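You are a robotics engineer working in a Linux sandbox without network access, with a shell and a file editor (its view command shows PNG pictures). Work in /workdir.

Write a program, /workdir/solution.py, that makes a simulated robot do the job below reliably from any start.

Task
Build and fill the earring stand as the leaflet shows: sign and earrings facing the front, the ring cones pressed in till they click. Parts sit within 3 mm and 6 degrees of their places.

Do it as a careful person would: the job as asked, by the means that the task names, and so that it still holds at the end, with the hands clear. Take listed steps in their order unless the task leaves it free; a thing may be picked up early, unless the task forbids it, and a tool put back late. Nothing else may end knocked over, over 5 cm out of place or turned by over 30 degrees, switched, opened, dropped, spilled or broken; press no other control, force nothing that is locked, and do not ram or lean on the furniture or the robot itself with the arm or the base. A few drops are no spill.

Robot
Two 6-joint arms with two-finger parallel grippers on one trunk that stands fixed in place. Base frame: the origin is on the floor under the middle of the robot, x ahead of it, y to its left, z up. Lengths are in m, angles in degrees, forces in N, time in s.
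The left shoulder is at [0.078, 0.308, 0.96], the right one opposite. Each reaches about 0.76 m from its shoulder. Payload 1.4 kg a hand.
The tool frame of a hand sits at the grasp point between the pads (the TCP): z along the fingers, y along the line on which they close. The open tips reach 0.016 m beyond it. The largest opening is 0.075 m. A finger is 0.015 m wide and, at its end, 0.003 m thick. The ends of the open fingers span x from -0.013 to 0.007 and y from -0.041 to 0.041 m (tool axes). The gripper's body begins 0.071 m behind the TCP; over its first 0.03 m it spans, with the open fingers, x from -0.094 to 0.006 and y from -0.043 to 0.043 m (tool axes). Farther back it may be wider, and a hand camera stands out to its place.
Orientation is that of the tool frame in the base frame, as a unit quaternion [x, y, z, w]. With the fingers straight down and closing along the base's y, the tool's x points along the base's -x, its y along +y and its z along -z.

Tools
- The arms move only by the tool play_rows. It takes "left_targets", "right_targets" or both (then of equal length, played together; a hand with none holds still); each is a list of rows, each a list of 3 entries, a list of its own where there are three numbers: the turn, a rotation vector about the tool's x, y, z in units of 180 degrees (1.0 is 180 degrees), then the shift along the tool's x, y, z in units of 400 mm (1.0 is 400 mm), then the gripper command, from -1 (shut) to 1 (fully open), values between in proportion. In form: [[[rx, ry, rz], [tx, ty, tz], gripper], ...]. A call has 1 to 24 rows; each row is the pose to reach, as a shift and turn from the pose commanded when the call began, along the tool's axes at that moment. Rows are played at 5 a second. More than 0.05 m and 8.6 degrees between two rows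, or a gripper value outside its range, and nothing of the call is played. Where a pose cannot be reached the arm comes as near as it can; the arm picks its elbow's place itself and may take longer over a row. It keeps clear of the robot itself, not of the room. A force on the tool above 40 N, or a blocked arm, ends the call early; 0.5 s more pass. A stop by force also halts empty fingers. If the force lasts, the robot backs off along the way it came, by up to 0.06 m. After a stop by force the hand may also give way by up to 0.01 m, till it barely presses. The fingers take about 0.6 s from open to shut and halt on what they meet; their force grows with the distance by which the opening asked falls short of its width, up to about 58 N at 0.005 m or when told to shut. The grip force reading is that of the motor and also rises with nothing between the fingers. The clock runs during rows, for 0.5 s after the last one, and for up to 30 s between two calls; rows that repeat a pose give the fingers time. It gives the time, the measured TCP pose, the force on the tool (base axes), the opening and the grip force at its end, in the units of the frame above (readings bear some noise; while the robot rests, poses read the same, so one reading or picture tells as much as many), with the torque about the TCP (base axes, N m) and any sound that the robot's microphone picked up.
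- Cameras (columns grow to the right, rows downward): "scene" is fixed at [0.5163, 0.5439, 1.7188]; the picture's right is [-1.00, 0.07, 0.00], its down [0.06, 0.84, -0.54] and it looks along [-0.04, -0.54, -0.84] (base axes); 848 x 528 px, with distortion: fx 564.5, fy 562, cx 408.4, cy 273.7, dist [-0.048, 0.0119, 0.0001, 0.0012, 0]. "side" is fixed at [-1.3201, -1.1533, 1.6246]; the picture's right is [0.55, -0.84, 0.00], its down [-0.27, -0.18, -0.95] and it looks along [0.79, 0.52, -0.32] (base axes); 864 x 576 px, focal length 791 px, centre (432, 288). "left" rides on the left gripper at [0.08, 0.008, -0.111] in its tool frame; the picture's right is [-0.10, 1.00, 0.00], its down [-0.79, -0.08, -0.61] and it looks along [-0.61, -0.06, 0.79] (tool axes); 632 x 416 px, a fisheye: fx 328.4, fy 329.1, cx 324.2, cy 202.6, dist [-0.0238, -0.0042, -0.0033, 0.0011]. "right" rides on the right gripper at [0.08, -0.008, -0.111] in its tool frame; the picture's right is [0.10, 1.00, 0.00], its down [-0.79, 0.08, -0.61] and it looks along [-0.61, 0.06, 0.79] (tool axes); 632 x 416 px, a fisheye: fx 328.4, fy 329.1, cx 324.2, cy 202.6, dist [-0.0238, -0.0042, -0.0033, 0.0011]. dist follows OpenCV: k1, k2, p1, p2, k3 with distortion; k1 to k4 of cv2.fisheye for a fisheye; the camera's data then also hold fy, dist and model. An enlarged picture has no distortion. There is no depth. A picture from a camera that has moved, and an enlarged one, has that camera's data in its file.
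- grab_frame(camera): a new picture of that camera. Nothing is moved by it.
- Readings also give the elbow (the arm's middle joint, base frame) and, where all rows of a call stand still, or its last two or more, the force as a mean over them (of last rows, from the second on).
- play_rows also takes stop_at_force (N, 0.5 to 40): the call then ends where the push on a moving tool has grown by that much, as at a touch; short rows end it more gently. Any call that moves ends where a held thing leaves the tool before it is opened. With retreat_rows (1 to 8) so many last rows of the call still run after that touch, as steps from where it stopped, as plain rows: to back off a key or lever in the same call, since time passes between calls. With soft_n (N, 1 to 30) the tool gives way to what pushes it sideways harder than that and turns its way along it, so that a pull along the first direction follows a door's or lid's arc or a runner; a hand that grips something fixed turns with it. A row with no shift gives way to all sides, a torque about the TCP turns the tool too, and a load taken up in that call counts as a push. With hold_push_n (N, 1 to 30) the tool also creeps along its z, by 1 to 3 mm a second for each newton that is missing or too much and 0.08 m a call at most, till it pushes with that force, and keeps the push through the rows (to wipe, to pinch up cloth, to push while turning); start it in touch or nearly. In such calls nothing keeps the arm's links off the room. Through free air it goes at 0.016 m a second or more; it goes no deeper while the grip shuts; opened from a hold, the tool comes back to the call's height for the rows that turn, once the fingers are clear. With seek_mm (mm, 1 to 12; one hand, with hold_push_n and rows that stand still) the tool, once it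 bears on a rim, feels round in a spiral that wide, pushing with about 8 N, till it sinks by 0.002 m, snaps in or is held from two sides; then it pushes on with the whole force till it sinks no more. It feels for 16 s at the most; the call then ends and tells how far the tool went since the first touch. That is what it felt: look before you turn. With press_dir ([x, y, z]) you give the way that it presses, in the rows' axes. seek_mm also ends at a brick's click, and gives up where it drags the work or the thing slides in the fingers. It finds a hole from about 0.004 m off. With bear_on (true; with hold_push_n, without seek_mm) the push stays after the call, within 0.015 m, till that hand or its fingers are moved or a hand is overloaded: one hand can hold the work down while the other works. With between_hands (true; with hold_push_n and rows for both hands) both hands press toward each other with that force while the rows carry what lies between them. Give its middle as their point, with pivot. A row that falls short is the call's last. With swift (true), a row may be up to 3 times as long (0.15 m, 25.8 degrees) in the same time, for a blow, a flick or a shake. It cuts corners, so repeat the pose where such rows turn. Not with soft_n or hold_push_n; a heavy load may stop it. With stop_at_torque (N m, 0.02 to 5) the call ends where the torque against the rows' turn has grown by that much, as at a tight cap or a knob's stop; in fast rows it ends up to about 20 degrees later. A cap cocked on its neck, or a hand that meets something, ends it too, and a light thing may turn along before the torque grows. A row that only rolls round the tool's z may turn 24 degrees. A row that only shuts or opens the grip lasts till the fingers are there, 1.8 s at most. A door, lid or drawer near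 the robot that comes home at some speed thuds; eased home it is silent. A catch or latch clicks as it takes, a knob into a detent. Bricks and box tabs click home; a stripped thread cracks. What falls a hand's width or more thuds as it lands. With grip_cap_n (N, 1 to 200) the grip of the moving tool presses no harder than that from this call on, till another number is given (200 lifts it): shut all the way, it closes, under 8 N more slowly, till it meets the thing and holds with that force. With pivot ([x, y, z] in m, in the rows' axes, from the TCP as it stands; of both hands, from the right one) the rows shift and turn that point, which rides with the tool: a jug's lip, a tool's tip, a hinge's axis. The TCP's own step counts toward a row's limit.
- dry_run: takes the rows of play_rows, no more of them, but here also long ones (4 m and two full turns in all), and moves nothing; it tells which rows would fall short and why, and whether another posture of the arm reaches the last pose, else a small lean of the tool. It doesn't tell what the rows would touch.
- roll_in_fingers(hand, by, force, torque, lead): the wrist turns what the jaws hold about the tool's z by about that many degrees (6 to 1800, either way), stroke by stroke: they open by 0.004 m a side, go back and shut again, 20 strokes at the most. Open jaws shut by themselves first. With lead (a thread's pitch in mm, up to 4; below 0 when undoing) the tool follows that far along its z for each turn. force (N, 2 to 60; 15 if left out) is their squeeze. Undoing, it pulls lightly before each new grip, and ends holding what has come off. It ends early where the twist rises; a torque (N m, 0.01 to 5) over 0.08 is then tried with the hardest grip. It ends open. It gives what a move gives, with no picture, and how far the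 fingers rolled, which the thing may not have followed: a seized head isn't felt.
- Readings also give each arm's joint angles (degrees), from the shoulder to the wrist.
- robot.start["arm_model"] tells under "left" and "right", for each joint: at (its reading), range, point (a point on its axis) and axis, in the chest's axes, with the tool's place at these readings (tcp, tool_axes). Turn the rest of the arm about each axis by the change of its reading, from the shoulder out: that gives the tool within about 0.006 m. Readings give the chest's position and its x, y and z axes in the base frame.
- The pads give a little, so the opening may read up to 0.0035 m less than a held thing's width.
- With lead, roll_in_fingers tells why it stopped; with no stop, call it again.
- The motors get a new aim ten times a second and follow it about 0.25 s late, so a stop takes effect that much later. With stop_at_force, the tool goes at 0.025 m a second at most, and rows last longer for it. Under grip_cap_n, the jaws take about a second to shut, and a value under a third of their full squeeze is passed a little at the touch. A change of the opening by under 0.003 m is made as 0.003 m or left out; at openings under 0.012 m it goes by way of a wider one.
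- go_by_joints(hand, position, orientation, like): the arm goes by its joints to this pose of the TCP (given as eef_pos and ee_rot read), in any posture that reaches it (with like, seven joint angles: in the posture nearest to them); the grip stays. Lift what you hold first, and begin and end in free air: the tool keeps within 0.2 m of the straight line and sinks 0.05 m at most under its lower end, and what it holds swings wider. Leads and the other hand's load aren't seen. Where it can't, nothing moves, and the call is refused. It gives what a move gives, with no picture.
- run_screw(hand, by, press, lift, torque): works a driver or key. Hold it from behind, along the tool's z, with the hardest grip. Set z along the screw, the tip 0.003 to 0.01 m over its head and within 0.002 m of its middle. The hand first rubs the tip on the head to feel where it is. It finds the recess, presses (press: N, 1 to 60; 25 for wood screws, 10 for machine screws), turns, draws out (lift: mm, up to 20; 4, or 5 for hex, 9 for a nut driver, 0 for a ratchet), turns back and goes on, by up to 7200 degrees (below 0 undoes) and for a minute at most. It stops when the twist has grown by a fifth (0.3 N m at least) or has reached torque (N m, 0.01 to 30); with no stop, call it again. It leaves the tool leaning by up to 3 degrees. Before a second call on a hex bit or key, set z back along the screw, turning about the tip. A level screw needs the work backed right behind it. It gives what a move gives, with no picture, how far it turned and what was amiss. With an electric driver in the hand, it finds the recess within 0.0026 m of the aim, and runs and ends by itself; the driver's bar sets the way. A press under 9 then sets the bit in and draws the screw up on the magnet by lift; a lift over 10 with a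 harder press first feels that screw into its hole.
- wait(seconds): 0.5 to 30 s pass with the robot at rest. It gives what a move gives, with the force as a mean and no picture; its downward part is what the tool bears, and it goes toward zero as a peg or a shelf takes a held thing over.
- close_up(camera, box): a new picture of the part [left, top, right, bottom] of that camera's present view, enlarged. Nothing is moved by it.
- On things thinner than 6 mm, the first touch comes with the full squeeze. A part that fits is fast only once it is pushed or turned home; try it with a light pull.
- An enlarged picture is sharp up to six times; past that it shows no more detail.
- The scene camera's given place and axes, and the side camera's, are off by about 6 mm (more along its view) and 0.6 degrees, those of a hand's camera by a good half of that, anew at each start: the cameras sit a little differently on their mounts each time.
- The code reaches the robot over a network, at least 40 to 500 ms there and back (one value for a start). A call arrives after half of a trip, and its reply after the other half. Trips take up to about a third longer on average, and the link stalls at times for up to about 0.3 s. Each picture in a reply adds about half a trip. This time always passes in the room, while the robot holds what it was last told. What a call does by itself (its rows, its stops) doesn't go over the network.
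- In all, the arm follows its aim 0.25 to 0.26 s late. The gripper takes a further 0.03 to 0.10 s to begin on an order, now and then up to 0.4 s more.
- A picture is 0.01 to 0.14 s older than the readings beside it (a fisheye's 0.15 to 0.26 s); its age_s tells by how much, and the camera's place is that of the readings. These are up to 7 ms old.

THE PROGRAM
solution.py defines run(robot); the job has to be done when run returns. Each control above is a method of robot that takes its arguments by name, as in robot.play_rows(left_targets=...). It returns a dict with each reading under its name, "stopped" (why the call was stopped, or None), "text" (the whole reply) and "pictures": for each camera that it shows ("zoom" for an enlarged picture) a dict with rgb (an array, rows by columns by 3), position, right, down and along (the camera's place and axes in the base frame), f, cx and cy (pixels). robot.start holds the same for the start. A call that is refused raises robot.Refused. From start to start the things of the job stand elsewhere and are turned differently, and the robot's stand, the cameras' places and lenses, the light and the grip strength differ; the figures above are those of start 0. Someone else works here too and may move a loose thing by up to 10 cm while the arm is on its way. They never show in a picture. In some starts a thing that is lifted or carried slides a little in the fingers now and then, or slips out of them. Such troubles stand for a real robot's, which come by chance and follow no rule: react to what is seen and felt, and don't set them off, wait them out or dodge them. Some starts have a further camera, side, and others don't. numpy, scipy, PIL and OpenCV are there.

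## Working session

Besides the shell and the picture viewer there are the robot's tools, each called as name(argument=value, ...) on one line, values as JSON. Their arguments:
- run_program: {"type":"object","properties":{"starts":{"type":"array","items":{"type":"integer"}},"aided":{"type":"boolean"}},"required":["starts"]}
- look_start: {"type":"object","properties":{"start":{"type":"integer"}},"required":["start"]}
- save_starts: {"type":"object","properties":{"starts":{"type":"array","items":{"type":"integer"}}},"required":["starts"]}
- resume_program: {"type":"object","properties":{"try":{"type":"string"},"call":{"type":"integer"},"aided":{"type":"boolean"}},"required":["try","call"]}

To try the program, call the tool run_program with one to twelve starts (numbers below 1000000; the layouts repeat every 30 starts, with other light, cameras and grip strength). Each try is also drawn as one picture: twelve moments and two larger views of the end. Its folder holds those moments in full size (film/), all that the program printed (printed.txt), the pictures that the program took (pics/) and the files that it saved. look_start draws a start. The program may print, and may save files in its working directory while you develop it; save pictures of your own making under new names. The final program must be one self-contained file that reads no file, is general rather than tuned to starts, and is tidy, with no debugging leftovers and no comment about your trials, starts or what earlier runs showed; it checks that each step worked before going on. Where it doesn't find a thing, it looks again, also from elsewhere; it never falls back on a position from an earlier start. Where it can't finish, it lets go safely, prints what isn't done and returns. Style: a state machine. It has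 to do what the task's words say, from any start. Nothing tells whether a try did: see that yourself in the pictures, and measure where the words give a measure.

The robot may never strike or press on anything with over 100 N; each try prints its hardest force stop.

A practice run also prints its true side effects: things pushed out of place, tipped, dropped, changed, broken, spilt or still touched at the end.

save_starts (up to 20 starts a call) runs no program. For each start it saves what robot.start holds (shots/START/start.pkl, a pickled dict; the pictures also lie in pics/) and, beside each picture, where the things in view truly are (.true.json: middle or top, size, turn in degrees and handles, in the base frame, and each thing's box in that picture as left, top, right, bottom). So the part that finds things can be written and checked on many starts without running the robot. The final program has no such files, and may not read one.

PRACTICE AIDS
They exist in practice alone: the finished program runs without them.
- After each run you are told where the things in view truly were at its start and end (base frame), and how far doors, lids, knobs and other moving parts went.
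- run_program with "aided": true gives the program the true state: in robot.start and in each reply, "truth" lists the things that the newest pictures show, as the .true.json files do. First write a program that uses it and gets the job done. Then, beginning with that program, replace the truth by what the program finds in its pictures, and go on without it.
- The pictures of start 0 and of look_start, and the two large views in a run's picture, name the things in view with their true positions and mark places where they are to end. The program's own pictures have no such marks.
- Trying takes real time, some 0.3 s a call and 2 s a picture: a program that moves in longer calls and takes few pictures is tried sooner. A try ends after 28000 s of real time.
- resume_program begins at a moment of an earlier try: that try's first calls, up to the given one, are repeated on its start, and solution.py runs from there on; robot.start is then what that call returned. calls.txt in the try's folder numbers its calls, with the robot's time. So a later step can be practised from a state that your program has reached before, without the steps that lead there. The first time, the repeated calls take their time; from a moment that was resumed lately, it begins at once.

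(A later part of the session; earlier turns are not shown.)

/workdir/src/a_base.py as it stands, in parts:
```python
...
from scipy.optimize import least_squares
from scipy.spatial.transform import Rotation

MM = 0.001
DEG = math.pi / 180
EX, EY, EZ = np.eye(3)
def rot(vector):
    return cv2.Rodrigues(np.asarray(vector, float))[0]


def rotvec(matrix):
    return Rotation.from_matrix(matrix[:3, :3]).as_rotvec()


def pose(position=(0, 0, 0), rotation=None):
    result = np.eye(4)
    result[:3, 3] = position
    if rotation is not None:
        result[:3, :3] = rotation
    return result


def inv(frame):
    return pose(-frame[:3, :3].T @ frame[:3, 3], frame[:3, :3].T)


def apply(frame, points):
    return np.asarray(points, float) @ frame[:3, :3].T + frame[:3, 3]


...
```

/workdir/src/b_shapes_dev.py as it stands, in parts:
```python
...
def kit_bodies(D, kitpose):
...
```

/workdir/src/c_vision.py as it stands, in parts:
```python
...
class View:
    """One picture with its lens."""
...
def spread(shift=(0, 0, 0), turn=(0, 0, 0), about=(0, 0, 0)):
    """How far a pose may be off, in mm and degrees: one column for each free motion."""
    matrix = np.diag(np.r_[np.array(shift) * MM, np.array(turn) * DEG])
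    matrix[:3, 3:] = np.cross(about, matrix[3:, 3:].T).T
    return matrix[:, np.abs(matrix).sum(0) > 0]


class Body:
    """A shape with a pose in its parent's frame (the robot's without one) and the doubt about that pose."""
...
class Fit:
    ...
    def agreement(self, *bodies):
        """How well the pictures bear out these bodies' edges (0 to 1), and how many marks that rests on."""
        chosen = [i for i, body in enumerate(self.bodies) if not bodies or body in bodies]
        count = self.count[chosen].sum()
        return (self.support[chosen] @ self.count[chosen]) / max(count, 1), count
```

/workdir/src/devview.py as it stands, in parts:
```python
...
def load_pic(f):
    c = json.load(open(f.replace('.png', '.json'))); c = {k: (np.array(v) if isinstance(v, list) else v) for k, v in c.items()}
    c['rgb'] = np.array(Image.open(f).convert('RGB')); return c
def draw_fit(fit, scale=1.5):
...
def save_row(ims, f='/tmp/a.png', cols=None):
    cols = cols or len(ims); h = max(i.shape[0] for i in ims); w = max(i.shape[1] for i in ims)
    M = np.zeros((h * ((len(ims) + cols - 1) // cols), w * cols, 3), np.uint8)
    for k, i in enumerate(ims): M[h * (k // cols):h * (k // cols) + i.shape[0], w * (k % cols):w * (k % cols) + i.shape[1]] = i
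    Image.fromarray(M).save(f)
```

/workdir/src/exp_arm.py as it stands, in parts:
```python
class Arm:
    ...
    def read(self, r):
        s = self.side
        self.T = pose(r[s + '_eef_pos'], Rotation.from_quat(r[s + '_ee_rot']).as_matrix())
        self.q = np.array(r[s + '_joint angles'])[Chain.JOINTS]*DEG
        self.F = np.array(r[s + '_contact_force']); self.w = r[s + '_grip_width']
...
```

```bash
cd /workdir; cat > src/d_screen.py <<'E'


FINGER = np.array([(7, 0, 16.5), (-5, 0, 16.5), (7, 2.5, 16.5), (-5, 2.5, 16.5), (7, 6, -11), (-35, 0, -17), (-35, 5, -17),
                   (7, 25, -50), (7, 26, -71), (7, 0, -71), (-96, 0, -46), (-96, 24, -46), (-96, 0, -71)]) * MM
PALM = np.array([(x, y, z) for x in (8, -98) for y in (-50, 50) for z in (-58, -88)]) * MM


def hand_screen(tool_in_camera, opening, margin):
    """A test for points (in the camera's frame) that lie behind the camera's own gripper."""
    outlines = []
    for corners in ((FINGER + EY * opening / 2) * [1, side, 1] for side in (1, -1)), (PALM,):
        for points in corners:
            seen = apply(tool_in_camera, points)
            outlines.append(ConvexHull(seen[:, :2] / np.maximum(seen[:, 2:], 0.01)).equations)

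    def screen(points):
        flat = points[:, :2] / np.maximum(points[:, 2:], 1e-3)
        return np.any([(flat @ sides[:, :2].T + sides[:, 2]).max(1) < margin for sides in outlines], 0)

    return screen
E
sed -i 's/^from scipy.spatial.transform import Rotation/from scipy.spatial import ConvexHull\nfrom scipy.spatial.transform import Rotation/' src/a_base.py
cat > /tmp/cal.py <<'E'
for f in ('a_base','b_shapes_dev','c_vision','d_screen','devview'): exec(open(f'/workdir/src/{f}.py').read())
import pickle,sys
np.set_printoptions(precision=2,suppress=True,linewidth=220)
D.update(tray_x0=-205,tray_x1=127,tray_y0=-400+0,tray_y1=400)
if os.path.exists('/tmp/D.json'): D.update(json.load(open('/tmp/D.json')))
def shots(run):
    log=pickle.load(open(f'/workdir/runs/{run}/log.pkl','rb'))
    files=[f for f in sorted(glob.glob(f'/workdir/runs/{run}/pics/*.png')) if not os.path.basename(f).startswith('000')]
    out=[];k=0;last=log[0][2]
    for n,kw,r in log[1:]:
        if 'left_eef_pos' in r: last=r
        if n=='grab_frame': out.append(dict(side=kw['camera'],files=[files[k]],r=last,run=run)); k+=1
        elif n=='close_up': out[-1]['files'].append(files[k]); k+=1
    return out,log[0][2]
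def reading(r,s): return pose(r[s+'_eef_pos'],Rotation.from_quat(r[s+'_ee_rot']).as_matrix())
ALL=[]
for run in ('010_start4','010_start24','010_start0'):
    sh,st=shots(run)
    sg=[t for t in st['truth'] if t['name']=='earring sign'][0]['centre']
    for s in sh:
        s['kit']=pose((sg[0],sg[1]-0.355,0.752)); s['st']=st
        s['rails']=[pose(np.array(t['centre'])-[0,0,.011],rot(EZ*(t['yaw']+90)*DEG)) for t in st['truth'] if 'rail' in t['name']]
    ALL+=sh
def build(s,D):
    B,S=kit_bodies(D,s['kit'])
    for k,r in enumerate(s['rails']): B[f'rail{k}']=Body(S['rail'],r.copy())
    return B
def fit_shot(s,loose=1.0):
    B=build(s,D); vs=[View(load_pic(f)) for f in s['files']]
    for k,b in B.items():
        if 'rail' in k: b.doubt=spread((.6,.6,0),(0,0,.4))
        if 'card' in k: b.doubt=spread((.5,.1,0),(0,1.5,0))
    if s['side']=='scene': cam=Body(None,vs[0].frame,None,spread((6,6,8),(.6,.6,.6))); scr=None
    else:
        tool=inv(vs[0].frame)@reading(s['r'],s['side'])
        cam=Body(None,vs[0].frame,None,spread((6,6,6),(3,3,3),about=tool[:3,3]*0.5)); scr=hand_screen(tool,s['r'][s['side']+'_grip_width'],0.035)
    if 'cam' in s: cam.local=s['cam']; cam.doubt=cam.doubt*0.1
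    else:
        for b in B.values(): b.keep=b.doubt; b.doubt=spread()
        Fit(vs[:1],cam,list(B.values()),scr,starts=4000); cam.doubt=cam.doubt*0.15
        for b in B.values(): b.doubt=b.keep
    F=Fit(vs,cam,list(B.values()),scr); s['cam']=cam.local; s['nominal']=vs[0].frame; s['F']=F; s['B']=B
    return F
if __name__=='__main__':
    for i,s in enumerate(ALL):
        F=fit_shot(s); E=inv(s['nominal'])@s['cam']
        if i<36: print(i,s['side'],'%.2f %d'%F.agreement(),E[:3,3]/MM,rotvec(E)/DEG)
    save_row(sum([draw_fit(ALL[i]['F'],1) for i in (2,8,20,25)],[]),cols=4)
E
python3 /tmp/cal.py
```

```text
0 right 0.67 1456 [ 0.62  1.81 -1.02] [ 1.78  0.97 -0.38]
1 right 0.57 1381 [ 0.52 -2.41 -1.37] [ 1.59  1.07 -0.48]
2 right 0.59 1372 [ 0.99 -3.   -2.59] [ 2.01  0.65 -0.15]
3 right 0.55 1137 [ 0.69 -2.96 -3.44] [ 1.61  1.02 -1.5 ]
4 right 0.63 1283 [-1.61 -2.35 -2.19] [0.91 1.91 1.04]
5 right 0.58 929 [-6.06  0.86  0.11] [ 1.52  1.66 -0.6 ]
6 right 0.60 1216 [-0.61  1.83  0.53] [ 2.46  0.94 -0.52]
7 right 0.56 1016 [ 0.82 -3.28 -0.73] [0.29 1.48 0.46]
8 right 0.70 701 [-0.83 -3.03 -4.99] [1.6  1.52 0.18]
9 right 0.62 1178 [-4.2   3.72  0.5 ] [ 1.57 -0.28 -1.26]
10 right 0.57 1071 [-8.76 -0.32 -1.18] [ 2.4   0.6  -1.06]
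11 right 0.56 875 [-2.6  -0.8  -0.98] [ 1.69  0.34 -1.49]
12 right 0.54 647 [-1.43 -2.32 -2.14] [ 2.04  0.62 -1.28]
13 right 0.55 769 [-2.14 -3.7  -4.42] [1.64 1.31 0.89]
14 right 0.58 767 [-4.33 -3.93 -4.18] [ 2.27  0.67 -0.55]
15 right 0.52 769 [-5.54 -6.05 -4.58] [ 1.94  0.63 -0.82]
16 right 0.45 1164 [-3.48 -6.43 -3.36] [1.87 1.14 0.02]
17 right 0.62 1131 [-2.67  0.33 -2.07] [ 2.13  1.1  -0.66]
18 left 0.57 1330 [-3.63  2.02 -2.11] [ 0.38  3.1  -3.26]
19 left 0.55 1209 [-2.82 -0.28 -2.29] [ 0.38  3.14 -2.88]
20 left 0.53 881 [-2.   -1.3  -1.99] [ 0.38  2.97 -2.5 ]
21 left 0.62 1294 [-4.72 -1.15 -4.66] [ 0.72  2.39 -3.83]
22 left 0.52 976 [-5.06  0.6  -2.22] [ 0.31  3.17 -3.1 ]
23 left 0.60 1527 [-4.24  0.31 -3.48] [ 0.67  2.05 -3.88]
24 left 0.63 1398 [-7.14 -1.96 -3.95] [-0.04  1.92 -4.22]
25 left 0.55 1474 [-6.46  0.91 -5.39] [-0.13  2.16 -4.26]
26 left 0.49 1419 [-4.95  0.31 -4.79] [-0.41  2.27 -4.13]
27 left 0.61 1422 [-4.69 -2.01 -4.57] [ 0.33  2.01 -4.17]
28 left 0.60 1431 [-2.05  1.64 -3.28] [ 1.26  2.84 -3.33]
29 left 0.59 1079 [-1.6  -0.37 -2.  ] [ 0.75  3.43 -2.59]
30 left 0.57 719 [-2.08 -2.4  -2.5 ] [ 0.53  2.82 -2.16]
31 left 0.60 774 [-1.65 -4.96 -7.25] [ 1.3   3.06 -2.84]
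32 left 0.54 757 [1.99 0.35 0.26] [ 2.68  1.13 -6.05]
33 left 0.58 1049 [-3.59 -6.39 -9.52] [ 1.21  2.43 -2.7 ]
34 scene 0.65 5091 [-10.66  -3.84  11.26] [0.23 0.3  0.02]
35 right 0.54 1004 [ 5.83  9.6  -7.29] [ 3.48 -1.26  1.19]
```

View /tmp/a.png

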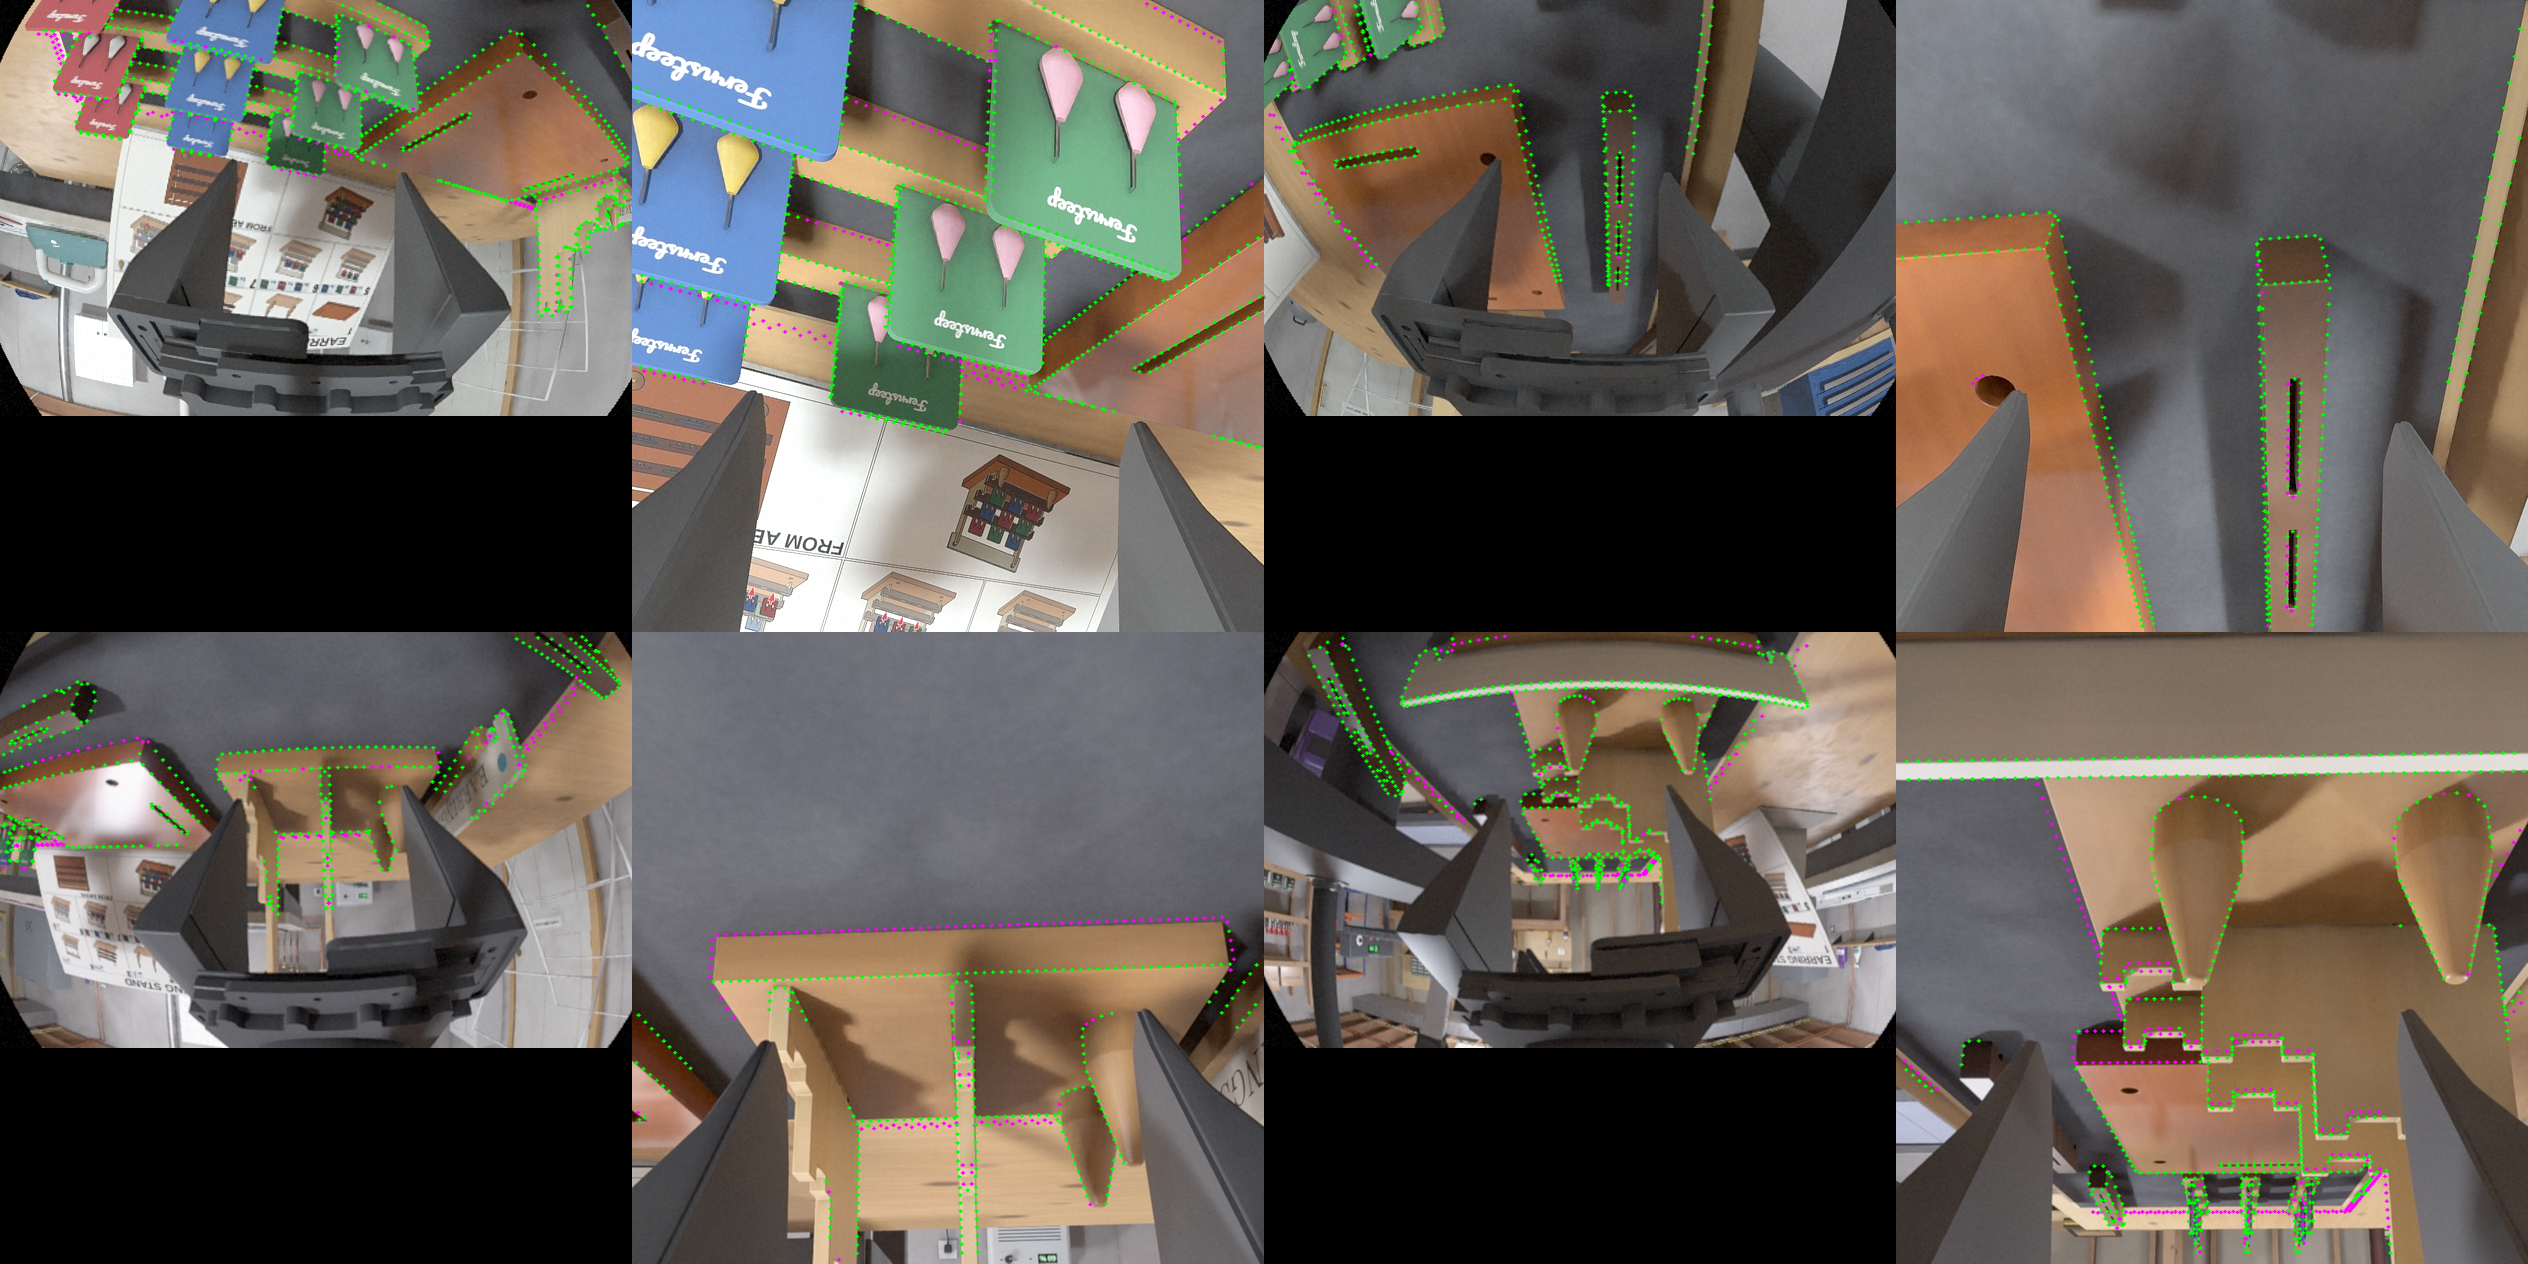

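```bash
cd /workdir; ls; ls src runs; wc -l src/*; cat src/a_base.py src/b_shapes_dev.py
```

```text
bp.py
mont.py
pics
runs
shots
solution.py
src
start0
summ.py
runs:
002_start1
004_start0
005_start0
005_start20
005_start24
005_start7
006_start4
007_start0
008_start4
009_start4
010_start0
010_start24
010_start4

src:
a_base.py
b_shapes_dev.py
c_vision.py
d_screen.py
dev.py
devview.py
exp_arm.py
  101 src/a_base.py
  146 src/b_shapes_dev.py
  250 src/c_vision.py
   20 src/d_screen.py
   19 src/dev.py
   19 src/devview.py
   30 src/exp_arm.py
  585 total
import math

import cv2
import numpy as np
from scipy.optimize import least_squares
from scipy.spatial import ConvexHull
from scipy.spatial.transform import Rotation

MM = 0.001
DEG = math.pi / 180
EX, EY, EZ = np.eye(3)


def rot(vector):
    return cv2.Rodrigues(np.asarray(vector, float))[0]


def rotvec(matrix):
    return Rotation.from_matrix(matrix[:3, :3]).as_rotvec()


def pose(position=(0, 0, 0), rotation=None):
    result = np.eye(4)
    result[:3, 3] = position
    if rotation is not None:
        result[:3, :3] = rotation
    return result


def inv(frame):
    return pose(-frame[:3, :3].T @ frame[:3, 3], frame[:3, :3].T)


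def apply(frame, points):
    return np.asarray(points, float) @ frame[:3, :3].T + frame[:3, 3]


def shifted(frame, shift):
    return pose(frame[:3, 3] + shift, frame[:3, :3])


def blend(a, b, share):
    turn = rotvec(b[:3, :3] @ a[:3, :3].T)
    return pose(a[:3, 3] + share * (b[:3, 3] - a[:3, 3]), rot(share * turn) @ a[:3, :3])


def gap(a, b):
    """Distance and angle between two poses."""
    return np.linalg.norm(a[:3, 3] - b[:3, 3]), np.linalg.norm(rotvec(b[:3, :3] @ a[:3, :3].T))


def hand_turn(yaw=0.0, lean=0.0, tip=0.0):
    """Fingers down, turned about the vertical, leaned about the closing line and tipped sideways (degrees)."""
    return rot(EZ * yaw * DEG) @ rot(EX * tip * DEG) @ rot(-EY * lean * DEG) @ np.diag([-1.0, 1.0, -1.0])


class Chain:
    """Kinematics of one arm, from the robot's own arm model."""

    JOINTS = [0, 1, 3, 4, 5, 6]

    def __init__(self, model, chest):
        self.zero = np.array(model["at"])[self.JOINTS] * DEG
        self.limits = np.array(model["range"])[self.JOINTS] * DEG
        self.points = apply(chest, np.array(model["point"])[self.JOINTS])
        axes = np.array(model["axis"])[self.JOINTS] @ chest[:3, :3].T
        self.axes = axes / np.linalg.norm(axes, axis=1, keepdims=True)
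        tool = Rotation.from_matrix(np.array(model["tool_axes"]).T).as_matrix()
        self.tool = chest @ pose(model["tcp"], tool)

    def forward(self, angles):
        """The tool's pose, and each joint's point and axis."""
        frame = np.eye(4)
        points, axes = np.empty((6, 3)), np.empty((6, 3))
        for i in range(6):
            points[i] = frame[:3, :3] @ self.points[i] + frame[:3, 3]
            axes[i] = frame[:3, :3] @ self.axes[i]
            turn = rot(self.axes[i] * (angles[i] - self.zero[i]))
            frame = frame @ pose(self.points[i] - turn @ self.points[i], turn)
        return frame @ self.tool, points, axes

    def jacobian(self, angles):
        tool, points, axes = self.forward(angles)
        return tool, np.vstack([np.cross(axes, tool[:3, 3] - points).T, axes.T])

    def solve(self, target, seed):
        """Joint angles for a tool pose, or None where it is out of reach."""
        angles = np.array(seed, float)
        for _ in range(40):
            tool, jacobian = self.jacobian(angles)
            error = np.r_[target[:3, 3] - tool[:3, 3], rotvec(target[:3, :3] @ tool[:3, :3].T)]
            if np.abs(error).max() < 2e-5:
                return angles
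            step = np.linalg.solve(jacobian.T @ jacobian + 1e-5 * np.eye(6), jacobian.T @ error)
            angles = angles + step * min(1.0, 0.4 / np.abs(step).max())
            angles = np.clip(angles, self.limits[:, 0], self.limits[:, 1])
        return None

    def margin(self, angles):
        """How far the nearest joint is from its end."""
        return np.minimum(angles - self.limits[:, 0], self.limits[:, 1] - angles).min()
PIXEL_MIDDLE = 0.5
D = dict(base_x=95, base_y=125, base_h=18, slot_x0=-25.5, slot_x1=55.5, slot_y=98, slot_w=3.6, hole_x=-71, hole_y=85, hole_r=5.5,
  ck_t=3, ck_len=140, ck_h=165, step_h=20, step_dh=28, notch_d=6, notch_s=17, pitch=38, notch_w=8.6, riser=36, post=108, fork_s=125, fork_w=3.2, fork_d=18,
  tab0=25, tab1=105, tab_d=14,
  rail_l=113, rail_w=8, rail_h=22, rn_y=98, rn_w=3.6, rn_d=5, rs_p=62, rs_l=22.7, rs_w=1.7,
  sg_l=115, sg_t=2.5, sg_h=42, sn_y=98, sn_w=3.6, sn_d=12,
  cd_w=22, cd_h=56, cd_t=1.25, cd_c=2.5,
  tray_x0=-205, tray_x1=120, tray_y0=-400, tray_y1=400, rim_w=5, rim_h=3,
  st_x=-53, st_y=-267, st_l=102, st_w=8, st_h=14, ss_l=22.7, ss_w=1.7,
  ho_x0=-62, ho_x1=74, ho_y0=170, ho_y1=326, ho_h=16, ck_x=-57, ck_y0=190, ck_y1=245,
  ss_x=90, sst_y0=346, sst_y1=364, sst_h=12, cone_r=13, cone_c=13, cone_h=50, cone_t=2.8, cone_x0=-20, cone_x1=50, cone_y=300, sign_z=4, card_z=3, card_dx=1.5)


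class Shape:
    """Straight edges to look for, and boxes that hide what lies behind them. Built in mm."""

    hides_itself = True

    def __init__(self):
        self.edges, self.dark, self.boxes = np.zeros((0, 2, 3)), np.zeros((0, 3)), []

    def outline(self, eye):
        return self.edges, self.dark

    def lines(self, starts, ends, dark=0.0):
        self.edges = np.concatenate([self.edges, np.stack([starts, ends], 1) * MM])
        self.dark = np.concatenate([self.dark, np.broadcast_to(dark, (len(starts), 3))])
        return self

    def solid(self, low, high):
        self.boxes.append(((np.array(low) + 0.04) * MM, (np.array(high) - 0.04) * MM))
        return self

    def prism(self, corners, depth):
        corners = np.array(corners, float)
        following = np.roll(corners, -1, 0)
        return self.lines(corners, following).lines(corners + depth, following + depth).lines(corners, corners + depth)

    def block(self, x0, x1, y0, y1, z0, z1):
        self.prism([(x0, y0, z0), (x1, y0, z0), (x1, y1, z0), (x0, y1, z0)], (z1 - z0) * EZ)
        return self.solid((x0, y0, z0), (x1, y1, z1))

    def opening(self, corners):
        """The rim of a dark slot or hole."""
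        corners = np.array(corners, float)
        following = np.roll(corners, -1, 0)
        return self.lines(corners, following, corners.mean(0) - (corners + following) / 2)

    def slot(self, x, y, z, half_x, half_y):
        return self.opening([(x + i * half_x, y + j * half_y, z) for i, j in ((-1, -1), (1, -1), (1, 1), (-1, 1))])

    def board(self, along, half, tops, bottoms):
        """A board cut in steps. tops and bottoms alternate places along it with the heights between them."""
        across = np.abs(np.cross(along, EZ)) * half
        sides = [[(side[i + j], side[i + 1]) for i in range(0, len(side) - 1, 2) for j in (0, 2)]
                 for side in (tops, bottoms)]
        self.prism([s * along + z * EZ - across for s, z in sides[0] + sides[1][::-1]], 2 * across)
        cuts = sorted(set(tops[::2] + bottoms[::2]))
        for start, end in zip(cuts, cuts[1:]):
            top, bottom = (side[2 * np.searchsorted(side[::2], (start + end) / 2) - 1] for side in (tops, bottoms))
            self.solid(start * along - across + bottom * EZ, end * along + across + top * EZ)
        return self


def circle(x, y, z, radius, count=16):
    angles = np.arange(count) * 2 * math.pi / count
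    radius = radius * (1 + (math.pi / count) ** 2 / 3)
    return np.column_stack([x + radius * np.cos(angles), y + radius * np.sin(angles), np.full(count, z)])


class Cone(Shape):
    """A turned part, given by (height, radius) pairs; its outline depends on the eye's place."""

    hides_itself = False

    def __init__(self, profile):
        super().__init__()
        self.profile = np.array(profile, float)
        heights = np.linspace(0, self.profile[-1, 0], 6)
        for low, high in zip(heights, heights[1:]):
            radius = 0.9 * np.interp(low, *self.profile.T)
            self.solid((-radius, -radius, low), (radius, radius, high))

    def outline(self, eye):
        eye = eye / MM
        bearing, distance = math.atan2(eye[1], eye[0]), math.hypot(eye[0], eye[1])
        edges = []
        for (z0, r0), (z1, r1) in zip(self.profile, self.profile[1:]):
            cosine = (r0 + (r1 - r0) * (eye[2] - z0) / (z1 - z0)) / distance
            width = math.acos(np.clip(cosine, -1, 1))
            if abs(cosine) < 1:
                for angle in (bearing - width, bearing + width):
                    edges.append([(r * math.cos(angle), r * math.sin(angle), z) for z, r in ((z0, r0), (z1, r1))])
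        z, radius = self.profile[0]
        arc = [(radius * math.cos(a), radius * math.sin(a), z) for a in bearing + np.linspace(-1.4, 1.4, 11)]
        edges += zip(arc, arc[1:])
        return np.array(edges) * MM, np.zeros((len(edges), 3))


def make_shapes(D):
    d = type('D', (), D); S = {}
    s = Shape().block(-d.base_x, d.base_x, -d.base_y, d.base_y, -d.base_h, 0)
    for k in (-1, 1):
        s.slot((d.slot_x0 + d.slot_x1) / 2, k * d.slot_y, 0, (d.slot_x1 - d.slot_x0) / 2, d.slot_w).opening(circle(d.hole_x, k * d.hole_y, 0, d.hole_r))
    S['base'] = s
    tops = [0]
    for k in range(3):
        h = d.step_h + k * d.step_dh; c = d.notch_s + k * d.pitch
        tops += [h, c - d.notch_w, h - d.notch_d, c + d.notch_w, h, d.riser + k * d.pitch if k < 2 else d.post]
    tops += [d.ck_h, d.fork_s - d.fork_w, d.ck_h - d.fork_d, d.fork_s + d.fork_w, d.ck_h, d.ck_len]
    S['cheek'] = Shape().board(EX, d.ck_t, tops, [0, 0, d.tab0, -d.tab_d, d.tab1, 0, d.ck_len])
    nb = lambda l, y, w, dd: [-l, 0, -y - w, dd, -y + w, 0, y - w, dd, y + w, 0, l]
    s = Shape().board(EY, d.rail_w, [-d.rail_l, d.rail_h, d.rail_l], nb(d.rail_l, d.rn_y, d.rn_w, d.rn_d))
    for k in (-1, 0, 1): s.slot(0, k * d.rs_p, d.rail_h, d.rs_w, d.rs_l)
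    S['rail'] = s
    S['sign'] = Shape().board(EY, d.sg_t, [-d.sg_l, d.sg_h, d.sg_l], nb(d.sg_l, d.sn_y, d.sn_w, d.sn_d))
    w, h, c, t = d.cd_w, d.cd_h, d.cd_c, d.cd_t
    s = Shape().solid((-t, -w, 0), (t, w, h))
    for x in (-t, t):
        s.lines(np.array([(x, -w + c, 0), (x, -w, c), (x, w, c), (x, -w + 3, h), (x, -w + c, 0), (x, w - c, 0)]), np.array([(x, w - c, 0), (x, -w, h - 3), (x, w, h - 3), (x, w - 3, h), (x, -w, c), (x, w, c)]))
    S['card'] = s
    s = Shape().block(d.tray_x0, d.tray_x1, d.tray_y0, d.tray_y1, -12, d.rim_h); s.boxes = []
    s.edges = s.edges[4:8]; s.dark = s.dark[4:8]
    s.slot((d.tray_x0 + d.tray_x1) / 2, (d.tray_y0 + d.tray_y1) / 2, d.rim_h, (d.tray_x1 - d.tray_x0) / 2 - d.rim_w, (d.tray_y1 - d.tray_y0) / 2 - d.rim_w)
    for k in range(3):
        x = d.st_x + 55 * k + d.card_dx
        s.block(x - d.st_w, x + d.st_w, d.st_y - d.st_l, d.st_y + d.st_l, 0, d.st_h)
        for j in (-1, 0, 1): s.slot(x, d.st_y + 72 * j, d.st_h, d.ss_w, d.ss_l)
    s.block(d.ho_x0, d.ho_x1, d.ho_y0, d.ho_y1, 0, d.ho_h)
    s.block(-d.ss_x, d.ss_x, d.sst_y0, d.sst_y1, 0, d.sst_h)
    S['tray'] = s
    S['cone'] = Cone([(0, d.cone_r), (d.cone_c, d.cone_r), (d.cone_h, d.cone_t)])
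    return S


def kit_bodies(D, kitpose):
    d = type('D', (), D); S = make_shapes(D)
    P = lambda *p: pose(np.array(p) * MM)
    tray = Body(S['tray'], kitpose); B = {'tray': tray}
    B['base'] = Body(S['base'], P(0, 0, d.base_h), tray)
    for k, y in enumerate((d.ck_y0, d.ck_y1)): B[f'cheek{k}'] = Body(S['cheek'], P(d.ck_x, y, d.ho_h), tray)
    for k, x in enumerate((d.cone_x0, d.cone_x1)): B[f'cone{k}'] = Body(S['cone'], P(x, d.cone_y, d.ho_h), tray)
    B['sign'] = Body(S['sign'], P(0, 355, d.sign_z) @ pose(rotation=rot(EZ * 90 * DEG)), tray)
    for k in range(3):
        for j in (-1, 0, 1): B[f'card{k}{j+1}'] = Body(S['card'], P(d.st_x + 55 * k + d.card_dx, d.st_y + 72 * j, d.card_z), tray)
    return B, S
```

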